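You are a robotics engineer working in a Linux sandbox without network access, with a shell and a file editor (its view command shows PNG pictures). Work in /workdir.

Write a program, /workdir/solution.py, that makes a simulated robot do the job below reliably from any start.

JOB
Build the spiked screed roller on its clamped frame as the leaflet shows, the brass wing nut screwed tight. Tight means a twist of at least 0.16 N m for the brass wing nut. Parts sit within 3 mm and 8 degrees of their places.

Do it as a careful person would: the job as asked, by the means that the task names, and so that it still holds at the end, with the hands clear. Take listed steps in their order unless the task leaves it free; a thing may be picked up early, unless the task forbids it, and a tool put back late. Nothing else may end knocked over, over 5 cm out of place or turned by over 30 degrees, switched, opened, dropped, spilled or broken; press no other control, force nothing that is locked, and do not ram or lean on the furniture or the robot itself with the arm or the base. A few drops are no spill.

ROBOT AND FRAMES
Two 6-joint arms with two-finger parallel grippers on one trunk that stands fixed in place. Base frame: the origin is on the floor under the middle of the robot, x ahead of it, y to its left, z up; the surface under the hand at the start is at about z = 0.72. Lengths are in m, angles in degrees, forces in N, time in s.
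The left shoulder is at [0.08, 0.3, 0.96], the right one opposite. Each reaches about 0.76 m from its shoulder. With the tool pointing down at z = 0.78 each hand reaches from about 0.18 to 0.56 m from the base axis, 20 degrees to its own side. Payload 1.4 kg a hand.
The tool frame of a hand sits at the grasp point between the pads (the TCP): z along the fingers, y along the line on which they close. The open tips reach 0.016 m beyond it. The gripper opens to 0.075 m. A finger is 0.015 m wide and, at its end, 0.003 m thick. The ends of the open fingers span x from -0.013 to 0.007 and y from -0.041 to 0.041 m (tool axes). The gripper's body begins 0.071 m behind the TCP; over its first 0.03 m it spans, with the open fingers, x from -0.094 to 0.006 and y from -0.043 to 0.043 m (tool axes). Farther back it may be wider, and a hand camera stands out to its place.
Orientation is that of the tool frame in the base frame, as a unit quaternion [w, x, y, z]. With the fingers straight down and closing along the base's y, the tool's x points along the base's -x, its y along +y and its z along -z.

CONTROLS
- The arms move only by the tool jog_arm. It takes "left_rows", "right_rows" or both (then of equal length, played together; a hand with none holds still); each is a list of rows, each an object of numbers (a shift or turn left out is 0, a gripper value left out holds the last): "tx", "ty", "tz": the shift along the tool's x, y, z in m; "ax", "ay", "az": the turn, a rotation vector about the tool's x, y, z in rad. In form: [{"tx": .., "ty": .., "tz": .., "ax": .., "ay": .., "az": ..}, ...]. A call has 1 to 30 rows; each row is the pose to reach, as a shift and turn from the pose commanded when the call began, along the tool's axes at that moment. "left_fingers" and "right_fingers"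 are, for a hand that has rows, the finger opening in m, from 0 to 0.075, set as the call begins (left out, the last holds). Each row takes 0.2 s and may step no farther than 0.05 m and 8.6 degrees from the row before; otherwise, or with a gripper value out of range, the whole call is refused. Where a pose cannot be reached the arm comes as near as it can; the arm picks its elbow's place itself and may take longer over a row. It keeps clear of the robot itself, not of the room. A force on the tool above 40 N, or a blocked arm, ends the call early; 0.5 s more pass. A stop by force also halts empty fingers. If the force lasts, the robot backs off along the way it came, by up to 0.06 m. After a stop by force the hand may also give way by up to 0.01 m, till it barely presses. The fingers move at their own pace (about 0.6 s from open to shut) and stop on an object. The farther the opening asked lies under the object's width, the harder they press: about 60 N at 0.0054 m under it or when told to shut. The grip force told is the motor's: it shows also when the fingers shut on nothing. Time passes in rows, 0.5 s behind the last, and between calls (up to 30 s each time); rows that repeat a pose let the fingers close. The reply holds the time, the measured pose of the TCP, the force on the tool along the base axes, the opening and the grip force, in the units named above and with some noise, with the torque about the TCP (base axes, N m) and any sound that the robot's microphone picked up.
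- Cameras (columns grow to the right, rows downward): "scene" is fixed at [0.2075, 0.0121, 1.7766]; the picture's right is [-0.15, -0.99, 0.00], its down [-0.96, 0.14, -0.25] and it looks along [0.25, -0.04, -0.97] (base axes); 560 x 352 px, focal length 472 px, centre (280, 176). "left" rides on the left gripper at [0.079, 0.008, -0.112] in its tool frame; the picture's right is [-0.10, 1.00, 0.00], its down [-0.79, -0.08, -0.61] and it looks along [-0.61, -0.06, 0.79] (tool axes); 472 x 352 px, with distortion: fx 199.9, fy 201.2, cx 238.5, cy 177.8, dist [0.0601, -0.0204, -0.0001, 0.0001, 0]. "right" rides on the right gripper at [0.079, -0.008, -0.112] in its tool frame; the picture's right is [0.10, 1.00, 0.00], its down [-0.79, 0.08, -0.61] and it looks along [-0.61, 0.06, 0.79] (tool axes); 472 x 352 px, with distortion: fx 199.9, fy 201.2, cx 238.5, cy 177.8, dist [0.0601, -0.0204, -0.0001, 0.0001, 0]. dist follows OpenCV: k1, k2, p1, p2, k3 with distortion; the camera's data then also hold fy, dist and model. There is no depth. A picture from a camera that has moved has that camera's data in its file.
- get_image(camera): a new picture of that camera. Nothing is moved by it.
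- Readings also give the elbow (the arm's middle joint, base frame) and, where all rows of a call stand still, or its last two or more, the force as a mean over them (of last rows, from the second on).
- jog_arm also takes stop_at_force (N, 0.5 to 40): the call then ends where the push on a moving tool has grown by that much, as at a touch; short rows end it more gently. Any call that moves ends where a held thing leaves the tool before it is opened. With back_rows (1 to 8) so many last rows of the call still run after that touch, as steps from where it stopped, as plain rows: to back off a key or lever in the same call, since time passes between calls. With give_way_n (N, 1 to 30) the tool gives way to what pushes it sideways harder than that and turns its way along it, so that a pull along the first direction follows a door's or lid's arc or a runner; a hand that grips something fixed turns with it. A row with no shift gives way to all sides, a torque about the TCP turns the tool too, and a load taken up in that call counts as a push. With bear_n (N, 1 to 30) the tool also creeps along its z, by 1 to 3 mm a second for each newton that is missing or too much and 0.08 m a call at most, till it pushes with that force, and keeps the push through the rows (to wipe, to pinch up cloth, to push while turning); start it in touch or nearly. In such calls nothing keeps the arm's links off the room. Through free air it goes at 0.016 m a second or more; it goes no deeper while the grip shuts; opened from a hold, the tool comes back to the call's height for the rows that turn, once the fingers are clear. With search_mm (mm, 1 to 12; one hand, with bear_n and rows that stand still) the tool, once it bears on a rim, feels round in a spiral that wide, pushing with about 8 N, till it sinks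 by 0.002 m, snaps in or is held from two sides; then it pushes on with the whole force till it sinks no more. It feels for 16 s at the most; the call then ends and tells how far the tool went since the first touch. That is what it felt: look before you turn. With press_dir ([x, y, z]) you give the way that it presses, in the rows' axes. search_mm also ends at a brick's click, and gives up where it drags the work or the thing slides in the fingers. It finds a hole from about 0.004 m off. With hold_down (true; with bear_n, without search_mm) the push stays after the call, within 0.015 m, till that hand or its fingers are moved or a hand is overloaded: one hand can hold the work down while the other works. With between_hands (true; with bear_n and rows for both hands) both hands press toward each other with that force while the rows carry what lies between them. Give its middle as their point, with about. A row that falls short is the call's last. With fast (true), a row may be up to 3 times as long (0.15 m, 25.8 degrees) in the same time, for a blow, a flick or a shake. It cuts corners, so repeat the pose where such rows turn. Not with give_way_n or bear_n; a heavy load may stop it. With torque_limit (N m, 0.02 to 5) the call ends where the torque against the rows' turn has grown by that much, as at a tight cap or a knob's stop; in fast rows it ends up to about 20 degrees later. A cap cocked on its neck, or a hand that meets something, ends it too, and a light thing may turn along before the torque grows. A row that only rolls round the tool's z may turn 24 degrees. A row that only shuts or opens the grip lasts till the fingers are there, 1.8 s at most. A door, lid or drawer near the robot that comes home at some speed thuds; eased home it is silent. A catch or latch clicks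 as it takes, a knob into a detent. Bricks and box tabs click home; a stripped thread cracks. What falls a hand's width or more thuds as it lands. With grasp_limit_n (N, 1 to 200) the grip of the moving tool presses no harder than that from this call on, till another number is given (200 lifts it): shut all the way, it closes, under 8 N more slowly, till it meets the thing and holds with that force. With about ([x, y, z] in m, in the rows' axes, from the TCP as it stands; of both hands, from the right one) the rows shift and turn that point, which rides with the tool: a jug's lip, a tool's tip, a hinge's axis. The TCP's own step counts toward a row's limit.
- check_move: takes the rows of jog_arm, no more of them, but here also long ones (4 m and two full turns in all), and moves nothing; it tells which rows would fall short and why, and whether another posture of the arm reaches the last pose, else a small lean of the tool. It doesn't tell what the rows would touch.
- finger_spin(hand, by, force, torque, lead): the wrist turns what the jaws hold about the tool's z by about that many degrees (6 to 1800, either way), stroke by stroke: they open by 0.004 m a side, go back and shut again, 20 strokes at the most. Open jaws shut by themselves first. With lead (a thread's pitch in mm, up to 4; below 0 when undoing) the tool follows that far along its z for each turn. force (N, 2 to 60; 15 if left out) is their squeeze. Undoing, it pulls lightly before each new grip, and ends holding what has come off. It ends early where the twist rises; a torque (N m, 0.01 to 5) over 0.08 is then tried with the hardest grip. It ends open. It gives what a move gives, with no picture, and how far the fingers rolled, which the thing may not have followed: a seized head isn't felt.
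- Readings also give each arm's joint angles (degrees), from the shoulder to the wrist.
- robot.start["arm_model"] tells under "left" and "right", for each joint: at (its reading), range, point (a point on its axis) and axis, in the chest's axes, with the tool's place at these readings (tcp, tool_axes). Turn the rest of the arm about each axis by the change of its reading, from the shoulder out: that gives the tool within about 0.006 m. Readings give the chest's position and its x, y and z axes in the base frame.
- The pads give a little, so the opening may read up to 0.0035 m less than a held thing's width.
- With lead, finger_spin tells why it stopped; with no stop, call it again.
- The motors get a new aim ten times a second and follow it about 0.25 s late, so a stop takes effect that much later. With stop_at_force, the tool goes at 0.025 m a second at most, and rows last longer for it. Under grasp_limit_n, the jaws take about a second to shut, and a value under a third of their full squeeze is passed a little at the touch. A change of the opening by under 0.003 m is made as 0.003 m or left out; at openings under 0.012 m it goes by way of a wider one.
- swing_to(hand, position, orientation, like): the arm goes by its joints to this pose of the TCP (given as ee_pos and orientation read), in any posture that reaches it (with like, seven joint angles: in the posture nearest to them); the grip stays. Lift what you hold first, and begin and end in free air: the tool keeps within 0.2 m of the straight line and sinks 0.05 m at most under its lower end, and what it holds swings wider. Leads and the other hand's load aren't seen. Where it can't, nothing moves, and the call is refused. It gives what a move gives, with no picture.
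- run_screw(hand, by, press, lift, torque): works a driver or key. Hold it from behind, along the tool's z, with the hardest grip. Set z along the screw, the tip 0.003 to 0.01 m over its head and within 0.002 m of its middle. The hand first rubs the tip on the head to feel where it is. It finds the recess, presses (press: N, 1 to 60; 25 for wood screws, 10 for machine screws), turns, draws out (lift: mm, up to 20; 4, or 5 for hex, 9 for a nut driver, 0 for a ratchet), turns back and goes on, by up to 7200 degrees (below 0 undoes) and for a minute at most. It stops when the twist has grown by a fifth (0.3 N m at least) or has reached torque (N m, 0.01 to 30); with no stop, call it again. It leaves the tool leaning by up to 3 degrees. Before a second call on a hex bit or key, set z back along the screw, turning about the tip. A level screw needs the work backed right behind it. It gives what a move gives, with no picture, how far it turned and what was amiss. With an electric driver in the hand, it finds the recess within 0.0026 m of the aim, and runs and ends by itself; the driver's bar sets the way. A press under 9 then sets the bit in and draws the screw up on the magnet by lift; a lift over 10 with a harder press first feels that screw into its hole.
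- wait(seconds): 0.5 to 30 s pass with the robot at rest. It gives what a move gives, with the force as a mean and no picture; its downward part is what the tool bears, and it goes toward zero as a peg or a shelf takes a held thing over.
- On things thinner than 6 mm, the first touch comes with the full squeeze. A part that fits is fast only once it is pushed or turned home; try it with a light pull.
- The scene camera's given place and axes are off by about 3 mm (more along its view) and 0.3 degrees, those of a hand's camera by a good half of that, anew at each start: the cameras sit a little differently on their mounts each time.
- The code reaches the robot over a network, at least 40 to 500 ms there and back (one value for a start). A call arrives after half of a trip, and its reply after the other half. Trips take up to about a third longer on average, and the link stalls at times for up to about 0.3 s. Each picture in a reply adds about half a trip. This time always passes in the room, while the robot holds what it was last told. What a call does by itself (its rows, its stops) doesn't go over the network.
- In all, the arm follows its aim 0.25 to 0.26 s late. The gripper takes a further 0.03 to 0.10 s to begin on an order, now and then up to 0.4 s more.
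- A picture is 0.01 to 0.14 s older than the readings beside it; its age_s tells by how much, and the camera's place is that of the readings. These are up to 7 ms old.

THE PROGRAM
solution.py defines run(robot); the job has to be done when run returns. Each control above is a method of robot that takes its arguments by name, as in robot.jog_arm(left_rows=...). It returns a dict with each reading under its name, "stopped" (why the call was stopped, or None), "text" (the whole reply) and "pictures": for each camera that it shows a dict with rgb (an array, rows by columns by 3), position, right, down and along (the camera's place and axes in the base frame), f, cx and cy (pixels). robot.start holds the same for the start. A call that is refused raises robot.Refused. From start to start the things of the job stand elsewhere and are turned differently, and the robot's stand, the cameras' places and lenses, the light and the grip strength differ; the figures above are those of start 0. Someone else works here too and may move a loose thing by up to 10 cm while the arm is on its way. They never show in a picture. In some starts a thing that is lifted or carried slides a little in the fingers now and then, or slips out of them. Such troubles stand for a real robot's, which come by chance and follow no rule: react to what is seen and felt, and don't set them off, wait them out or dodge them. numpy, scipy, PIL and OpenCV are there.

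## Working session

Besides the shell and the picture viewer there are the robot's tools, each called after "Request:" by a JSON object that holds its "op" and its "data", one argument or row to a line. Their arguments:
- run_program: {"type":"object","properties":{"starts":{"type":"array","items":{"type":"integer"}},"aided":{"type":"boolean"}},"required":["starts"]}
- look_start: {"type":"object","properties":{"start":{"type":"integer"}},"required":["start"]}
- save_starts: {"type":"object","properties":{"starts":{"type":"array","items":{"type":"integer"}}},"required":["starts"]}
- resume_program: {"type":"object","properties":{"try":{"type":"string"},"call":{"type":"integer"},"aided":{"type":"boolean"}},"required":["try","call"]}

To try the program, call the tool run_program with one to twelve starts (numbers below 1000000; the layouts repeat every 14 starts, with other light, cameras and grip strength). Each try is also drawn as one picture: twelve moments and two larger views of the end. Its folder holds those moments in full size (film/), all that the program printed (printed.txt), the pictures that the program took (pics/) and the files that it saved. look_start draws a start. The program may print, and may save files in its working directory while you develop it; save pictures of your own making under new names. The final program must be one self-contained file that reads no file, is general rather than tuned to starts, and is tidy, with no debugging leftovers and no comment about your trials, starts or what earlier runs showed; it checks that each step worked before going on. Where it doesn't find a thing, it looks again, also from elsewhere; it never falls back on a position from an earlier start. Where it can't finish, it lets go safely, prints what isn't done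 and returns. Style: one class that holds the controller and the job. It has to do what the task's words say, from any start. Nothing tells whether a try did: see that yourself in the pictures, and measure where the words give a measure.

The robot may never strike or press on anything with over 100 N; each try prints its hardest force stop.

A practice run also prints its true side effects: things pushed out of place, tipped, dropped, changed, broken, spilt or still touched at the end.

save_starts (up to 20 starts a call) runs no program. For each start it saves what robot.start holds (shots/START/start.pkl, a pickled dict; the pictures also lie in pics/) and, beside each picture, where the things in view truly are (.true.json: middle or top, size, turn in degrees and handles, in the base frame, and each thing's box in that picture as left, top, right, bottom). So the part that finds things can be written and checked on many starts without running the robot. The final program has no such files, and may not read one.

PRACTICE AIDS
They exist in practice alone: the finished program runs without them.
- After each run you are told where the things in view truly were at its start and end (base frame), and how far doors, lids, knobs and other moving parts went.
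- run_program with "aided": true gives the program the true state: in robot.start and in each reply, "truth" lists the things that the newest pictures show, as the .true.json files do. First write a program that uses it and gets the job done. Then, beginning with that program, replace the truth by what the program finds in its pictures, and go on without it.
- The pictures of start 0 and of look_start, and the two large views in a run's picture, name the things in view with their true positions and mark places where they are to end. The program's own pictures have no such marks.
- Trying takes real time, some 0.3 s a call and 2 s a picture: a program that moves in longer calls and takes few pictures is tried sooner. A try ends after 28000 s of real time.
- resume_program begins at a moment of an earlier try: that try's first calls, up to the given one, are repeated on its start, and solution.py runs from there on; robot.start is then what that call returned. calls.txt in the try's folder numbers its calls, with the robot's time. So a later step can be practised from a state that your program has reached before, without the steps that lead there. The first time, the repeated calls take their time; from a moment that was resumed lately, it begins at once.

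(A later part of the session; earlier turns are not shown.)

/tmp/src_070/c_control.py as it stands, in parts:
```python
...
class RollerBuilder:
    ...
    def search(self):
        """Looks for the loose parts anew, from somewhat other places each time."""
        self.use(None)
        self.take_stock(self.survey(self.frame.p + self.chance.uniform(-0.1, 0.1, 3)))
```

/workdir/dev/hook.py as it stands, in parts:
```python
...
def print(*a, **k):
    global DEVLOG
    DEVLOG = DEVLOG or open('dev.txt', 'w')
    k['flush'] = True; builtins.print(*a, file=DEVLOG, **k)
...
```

```bash
cd /workdir && cat src/c_control.py; cat src/b_shapes.py
```

```text
ORDER = ("disc", "core") + ("ring",) * 8 + ("disc", "collar", "nut")
PARKED = {hand: (np.array([0.19, 0.53 * SIDE[hand], 1.05]), tool(60 * DEG * SIDE[hand], 20 * DEG)) for hand in HANDS}
STRAIGHT_AHEAD = np.array([0.45, 0, TABLE])
SETBACKS_IN_A_ROW, SETBACKS_IN_ALL = 9, 20
WIDEST, LEEWAY, PEG_CLEAR = 0.075, 0.014, 0.035
FULL_GRIP, FIRM_GRIP, LIGHT_GRIP, GENTLE_GRIP, EMPTY = 200, 45, 30, 20, 0.001
NUT_SEAT, NUT_CLEAR, PITCH, TWIST = TIP - 0.0095, 0.056, 0.00125, 0.35
FIRST_STROKE, WING_PLAY, WING_REACH = 70 * DEG, 22 * DEG, 56 * DEG
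PUSH = {"ring": 2.5, "disc": 2.5, "collar": 2.5, "core": 2.0}
STAR = ((0, 0), (1, 0), (-1, 0), (0.7, 0.7), (-0.7, -0.7), (0.7, -0.7), (-0.7, 0.7), (0, 1), (0, -1), (0, 0))
# Tries at the axle: how far ahead and aside of its measured place, and how many degrees a ring is turned.
RETRIES = ((0, 0, 0), (0, 0, 0), (0.003, 0, 6), (-0.003, 0, -6), (0, 0.0025, 0), (0, -0.0025, 0), (0.006, 0, 12), (-0.006, 0, -12))


class RollerBuilder:
    """Drives both arms in calibrated coordinates and does the job with them.

    A step that did not work raises RuntimeError.
    """

    def __init__(self, robot):
        self.robot = robot
        self.reading = robot.start
        self.errors = dict.fromkeys(HANDS, ERROR_MEAN)
        self.command = {hand: self.read_pose(hand) for hand in HANDS}
        self.aim = {hand: self.pose(hand) for hand in HANDS}
        self.lead = {hand: np.zeros(3) for hand in HANDS}
        self.hand = None
        self.held = self.gripped = None
        self.frame = self.leaflet = self.block = None
        self.loose, self.bare_spots, self.built = [], [], []
        self.cleared = OWN_STRETCH
        self.key_yaw = 0.0
        self.felt_on = self.tight = False
        self.misses = 0
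        self.chance = np.random.default_rng(0)

    # ------------------------------------------------------------ moving

    def read_pose(self, hand):
        R = Rotation.from_quat(np.roll(self.reading[hand + "_orientation"], -1)).as_matrix()
        return np.array(self.reading[hand + "_ee_pos"], float), R

    def as_true(self, hand, p, R):
        return corrected(hand, self.errors[hand], inverse(hand, p, R)[0], p, R)

    def as_read(self, hand, p, R):
        p_read, R_read = p, R
        for _ in range(3):
            p_true, R_true = self.as_true(hand, p_read, R_read)
            p_read, R_read = p_read + p - p_true, R @ back(R_true) @ R_read
        return p_read, R_read

    def pose(self, hand):
        """Where the tool truly is."""
        return self.as_true(hand, *self.read_pose(hand))

    def take_pose(self, hand):
        """Goes on from where the hand is, as the robot does after a stop."""
        self.command[hand], self.aim[hand] = self.read_pose(hand), self.pose(hand)

    def opening(self, hand):
        return self.reading[hand + "_gripper_width"]

    def commands(self, hand, poses, step):
        """The commanded poses, a row apart, that lead through these true poses."""
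        legs, last = [], self.command[hand]
        for p, R in poses:
            legs.append(between(last, self.as_read(hand, p + self.lead[hand], R), step))
            last = legs[-1][0][-1], legs[-1][1][-1]
        return np.concatenate([leg[0] for leg in legs]), np.concatenate([leg[1] for leg in legs])

    def rows(self, hand, p, R):
        p0, R0 = self.command[hand]
        return {hand + "_rows": [dict(zip(("tx", "ty", "tz", "ax", "ay", "az"), row))
                                 for row in np.c_[(p - p0) @ R0, turn_vector(R0.T @ R)].tolist()]}

    def follow(self, hand, poses, step=0.03, **options):
        """Takes the tool through these poses. False if it was stopped on the way, or came to the end of its reach."""
        p, R = self.commands(hand, poses, step)
        for first in range(0, len(p), 30):
            ps, Rs = p[first:first + 30], R[first:first + 30]
            self.reading = self.robot.jog_arm(**self.rows(hand, ps, Rs), **options)
            if self.reading["stopped"] or "out of reach" in self.reading["text"]:
                self.take_pose(hand)
                return False
            self.command[hand] = ps[-1], Rs[-1]
        self.aim[hand] = poses[-1]
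        return True

    def glide(self, hand, poses, step=0.03):
        """A move that has to get to its end, or nearly."""
        if self.follow(hand, poses, step):
            return
        stopped = self.reading["stopped"]
        if stopped and "left the tool" in stopped:
            self.held = None
        if stopped or effort(self.pose(hand), poses[-1]) > 0.04:
            raise RuntimeError("a move was cut short: %s" % (stopped or "out of reach"))
        self.aim[hand] = poses[-1]

    def shift(self, hand, by, step=0.01):
        p, R = self.aim[hand]
        self.glide(hand, [(p + by, R)], step)

    def settle(self, hand, within=0.001, tries=4):
        """Leads the soft arm by as much as it lags until it is where it was sent. Gives what is still missing."""
        for _ in range(tries):
            missing = self.aim[hand][0] - self.pose(hand)[0]
            if length(missing * [1, 1, 0.5]) < within:
                break
            self.lead[hand] = (self.lead[hand] + 0.8 * missing.clip(-0.008, 0.008)).clip(-0.016, 0.016)
            self.glide(hand, [self.aim[hand]])
        return self.aim[hand][0] - self.pose(hand)[0]

    def grip(self, hand, opening, force=FULL_GRIP):
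        still = [np.array([value] * 2) for value in self.command[hand]]
        self.reading = self.robot.jog_arm(**self.rows(hand, *still), grasp_limit_n=force,
                                          **{hand + "_fingers": float(min(opening, WIDEST))})
        if self.reading["stopped"]:
            self.command[hand] = self.read_pose(hand)
        return self.opening(hand)

    def swing(self, hand, p, R):
        """Goes by the joints, high above the table. False if the pose cannot be had."""
        read = self.as_read(hand, p, R)
        q, margin = inverse(hand, *read)
        if margin < 3 * DEG:
            return False
        q, sign = q / DEG, -SIDE[hand]
        try:
            self.reading = self.robot.swing_to(
                hand=hand, position=read[0].tolist(), orientation=np.roll(Rotation.from_matrix(read[1]).as_quat(), 1).tolist(),
                like=np.array([sign * q[0], q[1], 0, q[2], q[3], sign * q[4] + 90, sign * q[5]]).tolist())
        except self.robot.Refused:
            return False
        self.command[hand], self.aim[hand] = read, (p, R)
        if self.reading["stopped"]:
            self.take_pose(hand)
        return not self.reading["stopped"]

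    def rise(self, hand):
        """Lifts a hand from where it begins to above everything on the table, and parks it."""
        p, R = self.aim[hand]
        self.glide(hand, [(p + 0.05 * Z, R), (at_height(p - 0.04 * heading(tool_yaw(R)), 1.03), tool(tool_yaw(R), 25 * DEG))])
        self.swing(hand, *PARKED[hand])

    def travel(self, goal, then=()):
        """Takes the working hand to the goal on a clear way. False if it cannot get there or to the poses after it."""
        if effort(self.command[self.hand], self.read_pose(self.hand)) > 0.025:
            self.take_pose(self.hand)
            self.lead[self.hand] = np.zeros(3)
        for way in itertools.islice(self.ways(self.hand, goal), 4):
            p, R = self.commands(self.hand, way + list(then), 0.03)
            some = np.unique(np.linspace(0, len(p) - 1, 30).round().astype(int))
            if "every row is in reach" in self.robot.check_move(**self.rows(self.hand, p[some], R[some]))["text"]:
                self.glide(self.hand, way)
                return True
        return False

    def sidestep(self):
        """Moves the working hand a little, to where it has more room."""
        p, R = self.aim[self.hand]
        steps = 0.02 * box((-1, 0, 1), (-1, 0, 1), (0, 1))[np.arange(18) != 8]
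        half, full = (self.room(self.hand, p + share * steps, np.broadcast_to(R, (len(steps), 3, 3)), self.opening(self.hand),
                                self.posts(), self.held) for share in (0.5, 1))
        ease = np.minimum.reduce([half.things + 0.005, full.things, full.body + 0.01, 0.2 * full.joints]) + 0.1 * steps[:, 2]
        self.shift(self.hand, steps[ease.argmax()])

    def use(self, hand):
        """Makes this the working hand, or with None neither; the other one is parked."""
        for _ in range(6):
            if self.hand in (None, hand) or self.travel(PARKED[self.hand]):
                self.hand = hand
                return
            self.sidestep()
        raise RuntimeError("there is no clear way to park the %s hand" % self.hand)

    # ------------------------------------------------------------ looking

    def look(self, hand):
        picture = self.robot.get_image(camera=hand)["pictures"][hand]
        view = make_view(hand, picture, inverse(hand, *self.read_pose(hand))[0], self.opening(hand))
        self.place_camera(view)
        view.clear = clear_pixels(view)
        return view

    def place_camera(self, view):
        view.p, view.R = corrected_camera(view.camera, self.errors[view.camera], view.q, *view.read)

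    def survey(self, centre, postures=SURVEY):
        """Pictures of the work from above by both hands, taken in postures that differ in every joint."""
        views = []
        for hand in HANDS:
            toward = bearing(centre - SHOULDER[hand])
            for swing, out, z, tilt, aside, roll in postures:
                swing += np.clip(toward / DEG, -30, 30) + self.chance.uniform(-5, 5)
                p = at_height(SHOULDER[hand] + out * heading(swing * DEG), z)
                yaw = bearing(centre + 0.25 * heading(toward) - p) + aside * DEG
                if self.swing(hand, p, tool(yaw, tilt * DEG) @ spin(2, roll * DEG)):
                    self.reading = self.robot.wait(seconds=0.5)
                    views.append(self.look(hand))
            self.swing(hand, *PARKED[hand])
        return views

    def recalibrate(self, views, marks, sightings, softness):
        self.errors, marks = adjust(self.errors, marks, sightings, softness)
        for view in views:
            self.place_camera(view)
        return marks

    def calibrate(self, views):
        """Finds the arms' errors from where the rings show in the views."""
        looks = USUAL["ring"]
        middle = looks.height * Z
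        blobs = [(view, project(view, peaks(evidence([view], looks.height, looks.cue), 12, 0.08) + middle)) for view in views]
        marks = rough_rings(views) + middle
        for gate in (30, 14, 6):
            sightings = []
            for view, pixels in blobs:
                gaps = length(project(view, marks)[:, None] - pixels)
                sightings += [(view, i, pixels[gaps[i].argmin()]) for i in range(len(marks))
                              if len(pixels) and gaps[i].min() < gate and gaps[:, gaps[i].argmin()].argmin() == i]
            marks = self.recalibrate(views, marks, sightings, gate / 10)
        rings = [fit_turning(nearest_views(views, p, 4), SHAPES["ring"], p, looks.rests, 0.002) for p in marks - middle]
        sightings = [(view, i, sighting(view, SHAPES["ring"], ring.p, ring.R, 0.002)) for i, ring in enumerate(rings)
                     for view in nearest_views(views, ring.p, 32) if ring.score > LEAST_SCORE["ring"]]
        sightings = [s for s in sightings if s[2] is not None]
        marks = self.recalibrate(views, np.array([ring.p for ring in rings]), sightings, 0.3)
        for hand in HANDS:
            self.aim[hand] = self.as_true(hand, *self.command[hand])
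            if sum(view.camera == hand and length(project(view, marks[i]) - pixel) < 0.6 for view, i, pixel in sightings) < 25:
                raise RuntimeError("the rings do not show well enough to calibrate the %s arm" % hand)

    def open_ground(self, without=None, plate=False):
        """A map of where a part may lie: before the leaflet and clear of the known parts, the axle and maybe its plate.

        It is less likely far to the sides, where the things of other jobs are.
        """
        x, y, _ = np.moveaxis((GRID - self.frame.p) @ self.frame.R, -1, 0)
        free = (x > -0.25) & (abs(y) < 0.48) & ((GRID - self.leaflet.p) @ self.leaflet.R[:, 0] < 0)
        free &= (np.hypot(x, y) > 0.02) & (plate | (abs(x - 0.03) > 0.05) | (abs(y) > 0.04))
        for thing in self.loose:
            if thing is not without:
                free &= apart(GRID, middle_of(thing)) > RADIUS[thing.kind] + 0.004
        return free * np.where(abs(y) < OWN_STRETCH + 0.03, 1, 0.55)

    def lacking(self, kind):
        """How many of the parts of this kind that are still to be fitted have not been found."""
        return ORDER[len(self.built):].count(kind) - sum(thing.kind == kind for thing in self.loose)

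    def take_stock(self, views):
        """Finds the parts that are still to be fitted. What is missing is sought again as it may lie after a fall."""
        self.loose, self.cleared = [], OWN_STRETCH
        for fallen, kind in itertools.product((False, True), USUAL):
            wanted = self.lacking(kind)
            guises = [USUAL[kind]] + [looks for looks in FALLEN if fallen and looks.kind == kind] if wanted else []
            found = [thing for looks in guises for thing in find(views, looks, wanted + 3, self.open_ground(plate=fallen))]
            for thing in sorted(found, key=lambda thing: -thing.likeness)[:1 if fallen else wanted]:
                if thing.likeness > 1:
                    self.loose.append(thing)
                    self.cleared = max(self.cleared, abs((thing.p - self.frame.p) @ self.frame.R[:, 1]) + 0.05)
                    if kind == "core" and not fallen:
                        self.block = thing.p

    def get_bearings(self):
        """Calibrates the arms and finds the frame and the parts."""
        for hand in HANDS:
            if self.aim[hand][0][2] < 1.0:
                self.rise(hand)
        views = self.survey(STRAIGHT_AHEAD, SURVEY[::3])
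        views += self.survey(rough_rings(views).mean(0))
        self.calibrate(views)
        frame = find_frame(views)
        if frame.score < 0.2:
            raise RuntimeError("the frame is not in sight")
        self.frame, self.leaflet = frame, find_leaflet(views, frame)
        self.take_stock(views + self.survey(frame.p - 0.1 * frame.R[:, 1], SURVEY[::3]))
        self.bare_spots = spots_among(self.frame, self.loose)

    def search(self):
        """Looks for the loose parts anew, from somewhat other places each time."""
        self.use(None)
        self.take_stock(self.survey(self.frame.p + self.chance.uniform(-0.1, 0.1, 3)))


# ---------------------------------------------------------------- shapes

def circle(radius, z, count=28, start=0.0, span=None):
    angles = start + (np.arange(count) * 2 * np.pi / count if span is None else np.linspace(0, span, count))
    return radius * heading(angles) + z * Z


def cylinder(radius, bottom, top, count=28, start=0.0):
    return np.vstack([circle(radius, z, count, start) for z in (bottom, top)])


def hexagon(across_flats, z):
    return circle(across_flats / np.sqrt(3), z, 6, 30 * DEG)


def box(*values):
    """All combinations of these values; for two each of x, y and z, the corners of a box."""
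    return np.array(list(itertools.product(*values)), float)


def lying(piece, z):
    """A piece made along z, laid along x at the height z."""
    return piece[:, [2, 0, 1]] + z * Z


def ring_pieces():
    wedge = np.vstack([circle(0.018, z, 6, -30 * DEG, 60 * DEG) for z in (0, 0.016)]
                      + [hexagon(across, z)[[0, 5]] for across, z in
                         ((0.0232, 0), (0.0208, 0.002), (0.0208, 0.014), (0.0232, 0.016))])
    spike = np.vstack([circle(0.002, 0.017, 6), circle(0.0006, 0.029, 6)])
    return ([wedge @ spin(2, a).T for a in np.arange(6) * 60 * DEG]
            + [lying(spike, z) @ spin(2, a).T for z in (0.004, 0.012) for a in np.arange(18) * 20 * DEG])


def solid(*groups, tint=0):
    """A shape made of groups of convex pieces; the outline of each group shows in a picture."""
    return [Record(pieces=pieces, tint=tint) for pieces in groups]


def washer(radius, height):
    return solid([cylinder(radius, 0, height)], [circle(radius, height)], [circle(0.0045, height, 16)])


def nut_pieces():
    oval = (circle(1, 0, 16) * [0.0114, 0.0058, 0]) @ spin(2, 57 * DEG).T + [0.012, 0.0107, 0]
    wing = np.vstack([oval + side * 0.0015 * Z for side in (-1, 1)])[:, [0, 2, 1]]
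    return [cylinder(0.008, 0, 0.0105), wing, wing * [-1, 1, 1]]


def finger(opening, side):
    """Points on a finger in tool axes. It is a wedge, flat toward the camera and thickest on that side."""
    z = np.array([0.016, 0.006, -0.004, -0.014, -0.024, -0.033, -0.041, -0.049, -0.061])[:, None]
    edge, thin, thick = (np.interp(-z, (-0.016, 0.024, 0.04, 0.049), values) for values in
                         ((-0.012, -0.049, -0.071, -0.094), (0.003, 0.01, 0.014, 0.015), (0.003, 0.02, 0.026, 0.028)))
    share = np.linspace(0, 1, 5)
    return np.vstack([np.dstack(np.broadcast_arrays(edge + share * (0.005 - edge), side * (opening / 2 + y), z)).reshape(-1, 3)
                      for y in (0, thin + share * (thick - thin))])


# A part's origin is the middle of its foot. The frame's is on the table under the axle, with x toward the handle.
AXLE_TIP, AXLE_SHOULDER, BLOCK_HEIGHT, LEAFLET_LEAN = 0.215, 0.042, 0.014, 30 * DEG
HEIGHT = {"ring": 0.016, "disc": 0.012, "collar": 0.010, "core": 0.128, "nut": 0.021}
TIP, CORE_TOP = TABLE + AXLE_TIP, TABLE + AXLE_SHOULDER + HEIGHT["disc"] + HEIGHT["core"]
SHAPES = {
    "ring": solid(ring_pieces(), tint=1) + solid([hexagon(0.0215, HEIGHT["ring"])]),
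    "disc": washer(0.02, HEIGHT["disc"]),
    "collar": washer(0.009, HEIGHT["collar"]),
    "core": solid([np.vstack([hexagon(0.02, 0), hexagon(0.02, HEIGHT["core"])])], [hexagon(0.02, HEIGHT["core"])],
                  [circle(0.0045, HEIGHT["core"], 16)]),
    "nut": solid(nut_pieces(), tint=2) + solid(nut_pieces()),
    "frame": solid([box((-0.02, 0.08), (-0.04, 0.04), (0.006,))], [cylinder(0.004, AXLE_SHOULDER, AXLE_TIP, 16)],
                   [cylinder(0.004, 0.04, 0.1, 16) + 0.068 * X], [lying(cylinder(0.013, 0.1, 0.21, 16), 0.114)]),
}


# ---------------------------------------------------------------- fitting shapes to pictures

def blueness(rgb):
    level = np.log(rgb.astype(np.float32) + 10)
    return level[..., 2] - level[..., 0]


def brassiness(rgb):
    """Yellow, or the white of its glare."""
    return (rgb[..., 1].astype(np.float32) - 195).clip(0) / 85 - blueness(rgb)


def edge_field(rgb, blur, tint, zoom=1):
    """At each pixel a vector for the edge there, of length 0 to 1.

    With a tint (1: blue, 2: brass) it points away from that colour. Otherwise it has no sign, so its angle is doubled.
    """
    image = (blueness, brassiness)[tint - 1](rgb) if tint else np.log(rgb.astype(np.float32) + 25)
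    image = cv2.GaussianBlur(cv2.resize(image, None, fx=zoom, fy=zoom, interpolation=cv2.INTER_CUBIC), (0, 0), blur * zoom)
    scale = zoom * np.hypot(blur, 0.8) / 8
    gx, gy = cv2.Sobel(image, -1, 1, 0, scale=scale), cv2.Sobel(image, -1, 0, 1, scale=scale)
    if tint:
        return -np.dstack([gx, gy]) / (np.hypot(gx, gy) + 0.15)[..., None]
    size = np.sqrt((gx * gx + gy * gy).mean(-1))
    return np.dstack([(gx * gx - gy * gy).mean(-1), 2 * (gx * gy).mean(-1)]) / (size * (size + 0.07) + 1e-6)[..., None]


def paint(mask, pixels):
    cv2.fillConvexPoly(mask, cv2.convexHull(np.round(pixels * 16).astype(np.int32)), 1, cv2.LINE_8, 4)


def clear_pixels(view):
    """1 where the picture is not covered by its own gripper or by the robot's chest."""
    rows, columns = view.rgb.shape[:2]
    coarse = np.dstack(np.meshgrid(np.arange(2, columns, 4), np.arange(2, rows, 4)))
    chest = False
    for z in (0.88, 0.92, 0.96):
        if view.p[2] > z:
            x, y, _ = on_level(view, coarse, z).T
            chest = chest | (x < CHEST_FRONT) & (abs(y) < 0.36)
    covered = cv2.resize((np.zeros(len(coarse.reshape(-1, 2)), np.uint8) | chest).reshape(coarse.shape[:2]), (columns, rows))
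    p, R = forward(view.camera, view.q)[:2]
    for piece in (finger(view.opening, 1), finger(view.opening, -1), box((-0.1, 0.006), (-0.05, 0.05), (-0.06, -0.09))):
        paint(covered, through_lens(view, (piece @ R.T + p - view.read[0]) @ view.read[1]))
    covered[[0, -1]] = covered[:, [0, -1]] = 1
    return 1 - cv2.dilate(covered, np.ones((7, 7), np.uint8)).astype(np.float32)


def outline(view, pieces, p, R, most=200):
    """Points on the outline of a group of pieces in this view, and the outward direction at each."""
    images = [project(view, piece @ R.T + p).clip(-300, 900) for piece in pieces]
    hulls = [cv2.convexHull(image.astype(np.float32), returnPoints=False)[:, 0] for image in images]
    a, b = (np.vstack([piece[np.roll(hull, k)] for piece, hull in zip(pieces, hulls)]) for k in (0, -1))
    ends = np.cumsum(length(project(view, a @ R.T + p) - project(view, b @ R.T + p)).clip(0.2, 600))
    share = np.interp(np.arange(0.1, ends[-1]), np.r_[0, ends], np.arange(len(ends) + 1))
    edge = share.astype(int)
    points = a[edge] + (share - edge)[:, None] * (b - a)[edge]
    pixels = project(view, points @ R.T + p)
    along = project(view, (points + 0.01 * (b - a)[edge]) @ R.T + p) - pixels
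    outward = along[:, ::-1] * [1, -1] / (length(along)[:, None] + 1e-12)
    outer = np.arange(len(points))
    if len(pieces) > 1:
        corner = np.vstack(images).min(0) - 2
        union = np.zeros(((np.vstack(images).max(0) - corner + 2) * 4).astype(int)[::-1], np.uint8)
        for image in images:
            paint(union, (image - corner) * 4)
        outer = outer[sample(union, (pixels + 0.5 * outward - corner)[None, :30000] * 4)[0] == 0]
    chosen = outer[np.linspace(0, len(outer) - 1, min(most, len(outer))).astype(int)]
    return points[chosen], outward[chosen]


def matcher(view, shape, p, R, blur, reach):
    """For poses near (p, R), a function that tells how well the shape's outlines lie on the picture's edges.

    Also gives the share of the outlines that is in sight.
    """
    tints = sorted({group.tint for group in shape})
    points, wanted = [], []
    for group in shape:
        on, outward = outline(view, group.pieces, p, R)
        vectors = np.zeros((len(on), len(tints), 2))
        vectors[:, tints.index(group.tint)] = heading(bearing(outward) * (1 if group.tint else 2))[:, :2]
        points.append(on)
        wanted.append(vectors / np.sqrt(max(len(on), 1)))
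    points, wanted = np.vstack(points), np.vstack(wanted)
    pixels = project(view, points @ R.T + p)
    seen = sample(view.clear, pixels[None])[0] > 0.5
    if seen.sum() < 8:
        return None, 0.0
    points, pixels, wanted = points[seen], pixels[seen], wanted[seen].ravel() / length(wanted[seen]).sum()
    margin = 3 * blur + 3 + reach * view.focal[0] / length(p - view.p)
    low, high = (pixels.min(0) - margin).clip(0).astype(int), (pixels.max(0) + margin).astype(int)
    field = np.dstack([edge_field(view.rgb[low[1]:high[1], low[0]:high[0]], blur, tint, 2) for tint in tints])

    def match(ps, Rs):
        local = points @ back(view.R.T @ Rs) + ((ps - view.p) @ view.R)[:, None]
        return sample(field, (through_lens(view, local) - low) * 2 + 0.5).reshape(len(ps), -1) @ wanted

    return match, seen.mean()


def freedom(shifts, turns=(), lever=(0, 0, 0)):
    """The ways in which a fit may change a pose; each vector is as long as the change that is to be expected.

    `lever` leads from the point that the turns are about to the shape's origin.
    """
    return np.array([np.r_[v, 0, 0, 0] for v in shifts] + [np.r_[np.cross(v, lever), v] for v in turns])


def fit(views, shape, p, R, ways, blurs=(1.3, 0.5), stiffness=0.003):
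    """The pose near (p, R) at which the shape best fits the views, with a score from 0 to 1."""
    chance = np.random.default_rng(0)
    mean, scatter = np.zeros(len(ways)), np.eye(len(ways))
    best = Record(p=p, R=R, score=0.0, seen=0.0)
    reach = 2.5 * length(ways[:, :3]).max() + 0.06 * length(ways[:, 3:]).max()
    for blur in blurs:
        matchers = [m for m in (matcher(view, shape, best.p, best.R, blur, reach) for view in views) if m[0]]
        if not matchers:
            break
        weights = np.array([seen for _, seen in matchers])
        for _ in range(5):
            trials = mean + chance.standard_normal((40 * len(ways), len(ways))) @ np.linalg.cholesky(scatter).T
            trials[0] = mean
            changes = trials @ ways
            ps, Rs = p + changes[:, :3], turned(changes[:, 3:]) @ R
            scores = weights @ [match(ps, Rs) for match, _ in matchers] / weights.sum()
            leaders = trials[np.argsort(stiffness * (trials ** 2).sum(1) - scores)[:5 * len(ways)]]
            mean, scatter = leaders.mean(0), 0.1 * scatter + 1.2 * np.atleast_2d(np.cov(leaders.T))
        change = mean @ ways
        best = Record(p=p + change[:3], R=turned(change[3:]) @ R, score=scores.max(), seen=weights.max())
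        scatter = 4 * scatter + 0.01 * np.eye(len(ways))
    return best
```

```bash
cd /workdir && sed -n 112,168p src/b_ways.py; grep -n "HELD_SCORE\|SEATED_SCORE\|LEAST_SCORE *=" src/b_spots.py; cat dev/mk.sh; cat dev/data.py | head -60
```

```text
    R = tool(np.linspace(start, end, int(abs(end - start) / (6.5 * DEG)) + 2), tilt)
    return list(zip(around_hub(foot, R), R))


def turned_over(thing):
    return Record(kind=thing.kind, p=thing.p + thing.R[:, 2] * HEIGHT[thing.kind], R=thing.R @ spin(0, np.pi))


def grip_styles(thing):
    """The ways to grip a thing, each with the tool's yaws for it and what it is good for.

    "fit": it can go straight onto the axle; "raise": it can be stood up; "shift": it can only be moved.
    A deep grip has the fingertips on the table.
    """
    kind = thing.kind

    def style(use, yaws, point, width, span=0.0, part=thing, deep=False, cost=0.0, tilts=(-90, 90)):
        low, high = tilts
        return Record(use=use, yaws=np.ravel(yaws), tilts=TILTS[(TILTS > low * DEG) & (TILTS < high * DEG)], point=point,
                      width=width, span=span or width, part=part, deep=deep, cost=cost)

    if upright(thing):
        own = bearing(thing.R[:, 0])
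        if kind == "core":
            return [style("fit", own + (np.arange(30, 390, 60) + askew) * DEG, thing.p + CORE_GRIP * Z, WIDTH[kind], cost=abs(askew) / 4)
                    for askew in (0, -12, 12)]
        if kind == "nut":
            return [*(style("fit", yaw, thing.p + 0.015 * (Z - heading(yaw)), WIDTH[kind], 0.012, tilts=(24, 46))
                      for yaw in (own, own + np.pi)),
                    style("shift", [own, own + np.pi], thing.p, HUB_WIDTH),
                    style("shift", [own - np.pi / 2, own + np.pi / 2], thing.p + 0.5 * WING_LEVEL * Z, WING_SPAN)]
        return [style("fit", np.arange(0, 360, 10) * DEG, thing.p, WIDTH[kind])]
    if kind == "nut":
        own = bearing(thing.R[:, 2])
        tips = thing.p + WING_LEVEL * thing.R[:, 2]
        beside = own + np.add.outer([-90, 90], [-8, 0, 8]) * DEG
        styles = [style("shift", beside, thing.p + HUB_HEIGHT / 2 * thing.R[:, 2], HUB_HEIGHT, 0.03),
                  style("shift", [own, own + np.pi], tips, WING_SPAN, deep=True, cost=2, tilts=(-15, 15))]
        if abs(thing.R[2, 2]) < 0.2:
            styles += [style("raise", own, tips, WING_SPAN, deep=True, cost=cost, tilts=(tilt - 1, tilt + 1))
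                       for tilt, cost in ((-10, 0), (-5, 1), (-20, 3), (-25, 6))]
        return styles
    styles, width = [], WIDTH[kind] + 0.002 * (kind == "core")
    for part in (thing, turned_over(thing)):
        point = part.p + part.R[:, 2] * min(HEIGHT[kind] / 2, 0.055)
        styles += [style(use, bearing(part.R[:, 2]), point, width, part=part, tilts=(-90, -15 if use == "raise" else 90))
                   for use in ("fit" if kind == "core" else "raise", "shift")]
    return styles


def in_hand(thing, p, R):
    """A thing's pose in the axes of a tool at (p, R)."""
    return Record(kind=thing.kind, p=R.T @ (thing.p - p), R=R.T @ thing.R)


def in_room(held, p, R):
    return Record(kind=held.kind, p=p + R @ held.p, R=R @ held.R)
158:LEAST_SCORE = {"ring": 0.2, "disc": 0.35, "collar": 0.38, "core": 0.28, "nut": 0.26}
159:HELD_SCORE = {"ring": 0.32, "disc": 0.45, "collar": 0.48, "core": 0.42, "nut": 0.4}
160:SEATED_SCORE = {"disc": 0.25, "collar": 0.3, "core": 0.28, "nut": 0.3}
#!/bin/bash
# mk.sh            -> full dev run ; mk.sh RUN N [tail] -> resume build
cd /workdir
if [ -z "$1" ]; then cat src/*.py dev/hook.py dev/tail1.py > solution.py
else (cat src/*.py dev/hook.py; echo "STATE = '/workdir/runs/$1/state_$2.pkl'"; cat dev/${3:-tail2}.py) > solution.py; fi
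python -m py_compile solution.py
import sys,glob,pickle,os;sys.path[:0]=['/workdir/dev']
os.environ.setdefault('OMP_NUM_THREADS','1')
exec(''.join(open(f).read() for f in sorted(glob.glob('/workdir/src/*.py'))))
from mont import mont
np.set_printoptions(precision=2,suppress=True,linewidth=170)
def load(run):
    if isinstance(run,int): run=f'{18 if run<7 else 19:03d}_start{run}'
    L=pickle.load(open(f'/workdir/runs/{run}/log.pkl','rb'));V=[]
    for l in L:
        if l['camera']=='scene': continue
        v=Record(**l);v.rgb=cv2.imdecode(l['png'],1);v.clear=clear_pixels(v);V.append(v)
    return V
def things(V,name):
    return sorted({(tuple(t['centre']),t.get('yaw',0)) for v in V for t in v.truth or [] if t['name'].endswith(name)})
def bgr(v): return np.ascontiguousarray(v.rgb[...,::-1])
def draw(v,items,centre=None,size=60,zoom=5,flip=True):
    c=project(v,items[0][1] if centre is None else centre);x0,y0=int(c[0])-size//2,int(c[1])-size//2
    im=cv2.warpAffine(bgr(v),np.array([[zoom,0,-zoom*x0+(zoom-1)/2],[0,zoom,-zoom*y0+(zoom-1)/2]],float),(size*zoom,size*zoom),flags=cv2.INTER_CUBIC)
    for g,p,R in [(g,p,R) for shape,p,R in items for g in shape]:
        pts,n=outline(v,g.pieces,p,R);uv=project(v,pts@R.T+p)
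        if not len(uv): continue
        for u,ok in zip(uv,sample(v.clear,uv[None])[0]): cv2.circle(im,tuple(np.round((u-[x0,y0])*zoom+(zoom-1)/2).astype(int).tolist()),0 if zoom<4 else 1,(0,255,0) if ok>.5 else (0,0,255),-1)
    return np.ascontiguousarray(im[::-1,::-1]) if flip and v.camera!='scene' else im
def offline(V):
    b=RollerBuilder.__new__(RollerBuilder);b.errors={"left": ERROR_MEAN.copy(), "right": ERROR_MEAN.copy()};b.hand=b.held=b.frame=b.leaflet=b.block=None;b.loose=[];b.built=[];b.key_yaw=0.;b.misses=0;b.chance=np.random.default_rng(0);b.cleared=.3;b.searches=0;b.aim=dict(PARKED);b.command=dict(PARKED);b.lead={h:np.zeros(3) for h in HANDS};b.reading={h+'_gripper_width':.075 for h in HANDS}
    for v in V: b.place_camera(v)
    return b
def calibrated(i):
    V=load(i);b=offline(V);b.errors,b.marks=pickle.load(open(f'/tmp/cal{i}.pkl','rb'))[:2]
    for v in V: b.place_camera(v)
    return b,V
def state(run,n):
    b=RollerBuilder.__new__(RollerBuilder);vars(b).update(pickle.load(open(f'/workdir/runs/{run}/state_{n}.pkl','rb')));b.reading={h+'_gripper_width':.05 for h in HANDS};return b
```

```bash
cd /workdir && grep -n "collar" runs/070_start311/dev.txt | head -80 | cut -c1-260; grep -h "measure_held" runs/070_*/dev.txt | grep -i collar | cut -c1-220 | head -30
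```

```text
95:[492 797s] approach collar left fit yaw -70 tilt 45 cost 1.3 [ 254.4 -202.4  720. ]
99:Setback: the collar has slid in the fingers
101:[518 858s] set down collar [383.5 -17.9 720. ] upright
102:[520 861s] approach collar left fit yaw -40 tilt 45 cost 0.3 [383.5 -17.9 720. ]
106:Setback: the collar has slid in the fingers
108:[545 921s] set down collar [435.7   1.  720. ] upright
109:[547 924s] approach collar left fit yaw -70 tilt 45 cost 0.2 [435.7   1.  720. ]
113:Setback: the collar has slid in the fingers
115:[575 986s] set down collar [399.2 -16.9 720. ] upright
116:[577 989s] approach collar left fit yaw -100 tilt 45 cost 0.4 [399.2 -16.9 720. ]
120:Setback: the collar has slid in the fingers
122:[601 1048s] set down collar [331.4 -70.5 720. ] upright
123:[603 1050s] approach collar left fit yaw -40 tilt 45 cost 0.2 [331.4 -70.5 720. ]
127:Setback: the collar has slid in the fingers
129:[631 1110s] set down collar [401.6  -0.3 720. ] upright
130:[633 1142s] approach collar left fit yaw -70 tilt 45 cost 0.3 [401.6  -0.3 720. ]
134:Setback: the collar has slid in the fingers
136:[657 1198s] set down collar [332.2 -34.5 720. ] upright
137:[659 1230s] approach collar left fit yaw -40 tilt 35 cost 0.2 [332.2 -34.5 720. ]
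141:[679 1258s] sweep collar left [  1.3   0.  -13.3] yaw -48 off 1 tilt 35 axle 0.54 at 1.6
143:[688 1267s] SEATED collar [('0.47', array([ 1.3,  1. , -0.3]))] [(0.908, 'disc'), (0.919, 'llar')]
```

```bash
cd /workdir && sed -n 95,190p runs/070_start311/dev.txt | cut -c1-230; grep -h "held collar" runs/0[5-7]*/dev.txt | cut -c1-200 | head -70
```

```text
[492 797s] approach collar left fit yaw -70 tilt 45 cost 1.3 [ 254.4 -202.4  720. ]
[493 797s] locate True score 0.54/0.54 moved [-0.2  1.4  0. ] vs truth [ 0.1 -4.7  0. ] tilt 0/0
[502 808s] picked close look 0.61 [-0.   1.   0.2] widths [0.0156] lead [-1.2  0.8 -3.3]
[506 812s] SLID ['0.42', '0.64'] change [ 4.2  0.2 -2.9] [ 0. 13.  0.] vs truth [ 3.8 -5.2 -2.8] tilt 13/1
Setback: the collar has slid in the fingers
[506 812s] checkpoint 11 cpu 108
[518 858s] set down collar [383.5 -17.9 720. ] upright
[520 861s] approach collar left fit yaw -40 tilt 45 cost 0.3 [383.5 -17.9 720. ]
[521 861s] locate True score 0.55/0.55 moved [-1.5  0.5  0. ] vs truth [-0.1 -3.4  0. ] tilt 0/0
[529 871s] picked close look 0.60 [-0.   0.3  0.2] widths [0.0168] lead [-1.7  2.7 -6.6]
[533 875s] SLID ['0.26', '0.61'] change [ 0.5 -0.  -2.4] [ 0.  12.5  0. ] vs truth [ 2.3 -5.6 -3.8] tilt 12/0
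Setback: the collar has slid in the fingers
[533 875s] checkpoint 11 cpu 141
[545 921s] set down collar [435.7   1.  720. ] upright
[547 924s] approach collar left fit yaw -70 tilt 45 cost 0.2 [435.7   1.  720. ]
[548 924s] locate True score 0.53/0.53 moved [-0.1  1.   0. ] vs truth [ 2.5 -3.4  0. ] tilt 0/0
[559 937s] picked close look 0.48 [ 0.  -0.7  0.1] widths [0.0168] lead [-5.   3.6 -6.8]
[564 942s] SLID ['0.42', '0.62'] change [ 1.5 -0.4 -1.8] [ 0. 12. -0.] vs truth [ 2.4 -5.9 -3.2] tilt 11/1
Setback: the collar has slid in the fingers
[564 942s] checkpoint 11 cpu 173
[575 986s] set down collar [399.2 -16.9 720. ] upright
[577 989s] approach collar left fit yaw -100 tilt 45 cost 0.4 [399.2 -16.9 720. ]
[578 989s] locate True score 0.56/0.56 moved [-2.1  3.3  0. ] vs truth [ 2.7 -1.7  0. ] tilt 0/0
[587 1001s] picked close look 0.59 [-0.  -0.8  0.8] widths [0.0165] lead [ -5.    5.2 -10.1]
[591 1005s] SLID ['0.22', '0.57'] change [ 1.3  0.5 -2.4] [ 0.  11.1  0. ] vs truth [ 1.3 -4.3 -2.5] tilt 10/1
Setback: the collar has slid in the fingers
[591 1005s] checkpoint 11 cpu 203
[601 1048s] set down collar [331.4 -70.5 720. ] upright
[603 1050s] approach collar left fit yaw -40 tilt 45 cost 0.2 [331.4 -70.5 720. ]
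[604 1050s] locate True score 0.53/0.53 moved [2.2 2.5 0. ] vs truth [-0.5 -3.1  0. ] tilt 0/0
[615 1064s] picked close look 0.56 [-0.  -0.4  0.2] widths [0.0156] lead [-3.8  3.7 -6.5]
[619 1068s] SLID ['0.24', '0.59'] change [ 1.   0.4 -1.8] [-0. 12. -0.] vs truth [ 2.2 -5.2 -3.2] tilt 11/1
Setback: the collar has slid in the fingers
[619 1068s] checkpoint 11 cpu 234
[631 1110s] set down collar [401.6  -0.3 720. ] upright
[633 1142s] approach collar left fit yaw -70 tilt 45 cost 0.3 [401.6  -0.3 720. ]
[634 1142s] locate True score 0.52/0.53 moved [-0.1  0.3  0. ] vs truth [ 2.2 -3.   0. ] tilt 0/0
[641 1152s] picked close look 0.61 [ 0.  -1.2  0.4] widths [0.0156] lead [-2.4  3.2 -4.8]
[646 1157s] SLID ['0.23', '0.58'] change [-0.3  0.3 -1.7] [ 0.  10.6 -0.1] vs truth [ 0.3 -6.6 -2.7] tilt 10/1
Setback: the collar has slid in the fingers
[646 1157s] checkpoint 11 cpu 408
[657 1198s] set down collar [332.2 -34.5 720. ] upright
[659 1230s] approach collar left fit yaw -40 tilt 35 cost 0.2 [332.2 -34.5 720. ]
[660 1230s] locate True score 0.49/0.49 moved [2.4 0.8 0. ] vs truth [-0.4 -4.8  0. ] tilt 0/0
[671 1244s] picked close look 0.59 [0.  1.9 0. ] widths [0.0159] lead [-4.3  2.3 -5. ]
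[675 1248s] held ['0.72'] change [0.  1.3 0.6] [-0.  0.  0.] vs truth [ 1.4 -4.  -0.2] tilt 1/1
[679 1258s] sweep collar left [  1.3   0.  -13.3] yaw -48 off 1 tilt 35 axle 0.54 at 1.6
[683 1262s] slid on t2.0,3.1 t2.0,-4.2 to 0.9140 of 0.9140 in 4 calls
[688 1267s] SEATED collar [('0.47', array([ 1.3,  1. , -0.3]))] [(0.908, 'disc'), (0.919, 'llar')]
[688 1267s] checkpoint 12 cpu 580
[693 1278s] approach nut right shift yaw 63 tilt 30 cost 13.6 [ 324.9 -185.6  728. ]
[694 1278s] locate True score 0.60/0.61 moved [3.  0.4 0. ] vs truth [-0.9  3.9  0. ] tilt 90/90 dyaw 1
[703 1291s] picked close look 0.59 [-0.  -1.6  0.9] widths [0.012] lead [ 0.  -0.2 -0.4]
[709 1299s] UNSETTLED set_down [-5.7 -1.7 -4.5] lead [-8.6 -2.7 -9.1] F [-6.2, -1.8, 23.0] q [10.1, 18.2, 0.0, 160.1, -32.5, 77.6, -11.2] 
[711 1302s] set down nut [ 327.2 -235.   728. ] lying
[714 1308s] approach nut right raise yaw -233 tilt -10 cost 0.7 [ 327.2 -235.   728. ]
[715 1308s] locate False score 0.44/0.63 moved [ 9.5 -3.4  4.2] vs truth [ 2.2  5.8 -0.1] tilt 120/120 dyaw 1
[718 1313s] approach nut right shift yaw 60 tilt 10 cost 12.5 [ 324.2 -225.4  732.2]
[719 1313s] locate True score 0.62/0.62 moved [ 1.3 -1.3  0. ] vs truth [-3.1  3.  -0.1] tilt 120/120 dyaw 0
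[729 1326s] picked close look 0.63 [0.5 0.  0. ] widths [0.012] lead [-1.1 -0.6 -0.2]
[738 1340s] set down nut [339.9  28.9 728. ] lying
[741 1346s] approach nut right raise yaw -219 tilt -10 cost 0.6 [339.9  28.9 728. ]
[742 1346s] locate False score 0.01/0.43 moved [82.6 22.3 -0. ] vs truth [ 38.4  16.3 -85. ] tilt 90/101 dyaw 11
  HEARD 743 thud
[745 1350s] approach nut right shift yaw -212 tilt 30 cost 12.4 [261.7  63.6 728. ]
[746 1350s] locate False score 0.02/0.61 moved [-38.1 -10.8   0. ] vs truth [ 3.8  4.6 -0. ] tilt 90/90 dyaw -1
  CHECK 748 right hand would fall short: row 27 (row 27: joint 4 at its end (1 is at the shoulder); short by 0.05 m and 299.0 degrees; another posture of the arm reaches the last pose)
  CHECK 749 right hand would fall short: row 26 (row 26: joint 4 at its end (1 is at the shoulder); short by 0.026 m and 313.0 degrees; another posture of the arm reaches the last pose)
  CHECK 750 right hand would fall short: row 24 (row 24: joint 4 at its end (1 is at the shoulder); short by 0.027 m and 313.0 degrees; another posture of the arm reaches the last pose)
  CHECK 751 right hand would fall short: row 24 (row 24: joint 4 at its end (1 is at the shoulder); short by 0.049 m and 293.0 degrees; another posture of the arm reaches the last pose)
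  CHECK 753 right hand would fall short: row 25 (row 25: joint 4 at its end (1 is at the shoulder); short by 0.025 m and 289.0 degrees; another posture of the arm reaches the last pose)
  CHECK 754 right hand would fall short: row 24 (row 24: joint 4 at its end (1 is at the shoulder); short by 0.048 m and 282.0 degrees; another posture of the arm reaches the last pose)
  CHECK 755 right hand would fall short: row 26 (row 26: joint 4 at its end (1 is at the shoulder); short by 0.026 m and 304.0 degrees; another posture of the arm reaches the last pose)
  CHECK 756 right hand would fall short: row 26 (row 26: joint 4 at its end (1 is at the shoulder); short by 0.026 m and 302.0 degrees; another posture of the arm reaches the last pose)
  CHECK 758 right hand would fall short: row 26 (row 26: joint 4 at its end (1 is at the shoulder); short by 0.026 m and 295.0 degrees; another posture of the arm reaches the last pose)
  CHECK 759 right hand would fall short: row 26 (row 26: joint 4 at its end (1 is at the shoulder); short by 0.025 m and 306.0 degrees; another posture of the arm reaches the last pose)
  CHECK 760 right hand would fall short: row 26 (row 26: joint 4 at its end (1 is at the shoulder); short by 0.027 m and 304.0 degrees; another posture of the arm reaches the last pose)
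  CHECK 761 right hand would fall short: row 25 (row 25: joint 4 at its end (1 is at the shoulder); short by 0.026 m and 323.0 degrees; another posture of the arm reaches the last pose)
  CHECK 763 right hand would fall short: row 26 (row 26: joint 4 at its end (1 is at the shoulder); short by 0.026 m and 309.0 degrees; another posture of the arm reaches the last pose)
  CHECK 764 right hand would fall short: row 26 (row 26: joint 4 at its end (1 is at the shoulder); short by 0.026 m and 308.0 degrees; another posture of the arm reaches the last pose)
  CHECK 765 right hand would fall short: row 25 (row 25: joint 4 at its end (1 is at the shoulder); short by 0.026 m and 325.0 degrees; another posture of the arm reaches the last pose)
  CHECK 766 right hand would fall short: row 25 (row 25: joint 4 at its end (1 is at the shoulder); short by 0.026 m and 324.0 degrees; another posture of the arm reaches the last pose)
  CHECK 768 right hand would fall short: row 26 (row 26: joint 4 at its end (1 is at the shoulder); short by 0.025 m and 311.0 degrees; another posture of the arm reaches the last pose)
  CHECK 769 right hand would fall short: row 26 (row 26: joint 4 at its end (1 is at the shoulder); short by 0.026 m and 310.0 degrees; another posture of the arm reaches the last pose)
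  CHECK 770 right hand would fall short: row 25 (row 25: joint 4 at its end (1 is at the shoulder); short by 0.025 m and 327.0 degrees; another posture of the arm reaches the last pose)
  CHECK 771 right hand would fall short: row 25 (row 25: joint 4 at its end (1 is at the shoulder); short by 0.026 m and 326.0 degrees; another posture of the arm reaches the last pose)
Setback: there is no clear way to park the right hand
[772 1367s] checkpoint 12 cpu 591
[776 1372s] NOT SEATED nut [('0.05', array([ 1.1, -1.9,  0.1]))] [(0.908, 'disc'), (0.919, 'llar')]
[776 1372s] NOT SEATED nut [('0.18', array([ 0.5, -0.8, -0.9]))] [(0.908, 'disc'), (0.919, 'llar')]
[779 1375s] NOT SEATED nut [('0.06', array([ 1.3, -0.8, -1.8]))] [(0.908, 'disc'), (0.919, 'llar')]
[779 1375s] NOT SEATED nut [('0.09', array([-0.4,  0.2, -1.1]))] [(0.908, 'disc'), (0.919, 'llar')]
[782 1378s] NOT SEATED nut [('0.06', array([ 0. , -0.3,  6.6]))] [(0.908, 'disc'), (0.919, 'llar')]
[782 1378s] NOT SEATED nut [('0.14', array([-0. ,  1. , -0.9]))] [(0.908, 'disc'), (0.919, 'llar')]
[785 1380s] NOT SEATED nut [('0.19', array([ 0.2, -0.3, -7.2]))] [(0.908, 'disc'), (0.919, 'llar')]
[785 1380s] NOT SEATED nut [('0.20', array([-0.3,  0.4, -0.7]))] [(0.908, 'disc'), (0.919, 'llar')]
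```

```bash
cd /workdir && python - <<'E'
import glob,re,collections
rows=collections.defaultdict(list)
for f in sorted(glob.glob('runs/0[4-7]*/dev.txt')):
    kind=None;tilt=None
    for l in open(f):
        m=re.search(r'approach (\w+) \w+ (\w+) yaw \S+ tilt (\S+)',l)
        if m: kind,use,tilt=m.groups()
        m=re.search(r'\] (held|SLID) (\[.*?\]) change (\[.*?\]) (\[.*?\]) vs truth \[.*?\] tilt (\S+)',l)
        if m and kind in('collar','disc') and use=='fit':
            rows[kind,tilt].append((f[5:18],m.group(1),m.group(2),m.group(5)))
for k in sorted(rows):
    print(k,len(rows[k]))
    print('   ',' '.join(f"{'S' if r[1]=='SLID' else ''}{eval(r[2])[0]}{'/'+eval(r[2])[1]+'@'+r[3] if len(eval(r[2]))>1 else ''}" for r in rows[k]))
E
```

```text
('collar', '-10') 1
    0.36/0.40@0/0
('collar', '20') 3
    0.63 0.55 0.71
('collar', '30') 8
    0.72 0.66 0.67 0.66 0.65 0.75 0.67 0.66
('collar', '35') 15
    0.64 0.62 0.54 0.61 0.65 0.71 0.54 0.68 0.67 0.56 0.65 0.48 0.72 0.68 0.74
('collar', '40') 1
    0.59
('collar', '45') 11
    0.58 0.62 0.66 0.81 S0.42/0.64@13/1 S0.26/0.61@12/0 S0.42/0.62@11/1 S0.22/0.57@10/1 S0.24/0.59@11/1 S0.23/0.58@10/1 0.51
('disc', '10') 1
    0.75
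('disc', '20') 6
    0.68 0.74 0.69 0.69 0.67 0.65
('disc', '30') 11
    0.72 0.61 0.77 0.73 0.61 0.69 0.52 0.77 0.72 0.68 0.77
('disc', '35') 7
    0.62 0.80 0.66 0.42/0.42@0/1 0.77 0.69 0.48
('disc', '40') 3
    0.64 0.76 0.63
('disc', '45') 40
    0.60 0.70 0.76 0.80 0.76 0.76 S0.49/0.73@13/0 0.50 0.51 0.63 0.67 0.74 0.56 0.60 0.72 0.78 0.78 0.69 0.67 0.51 0.54 0.69 0.68 0.64 0.60 0.66 0.57 0.59 0.74 0.75 0.72 0.60 0.57 0.72 0.58 0.63 0.73 0.64 0.69 0.49
('disc', '50') 1
    0.69
```

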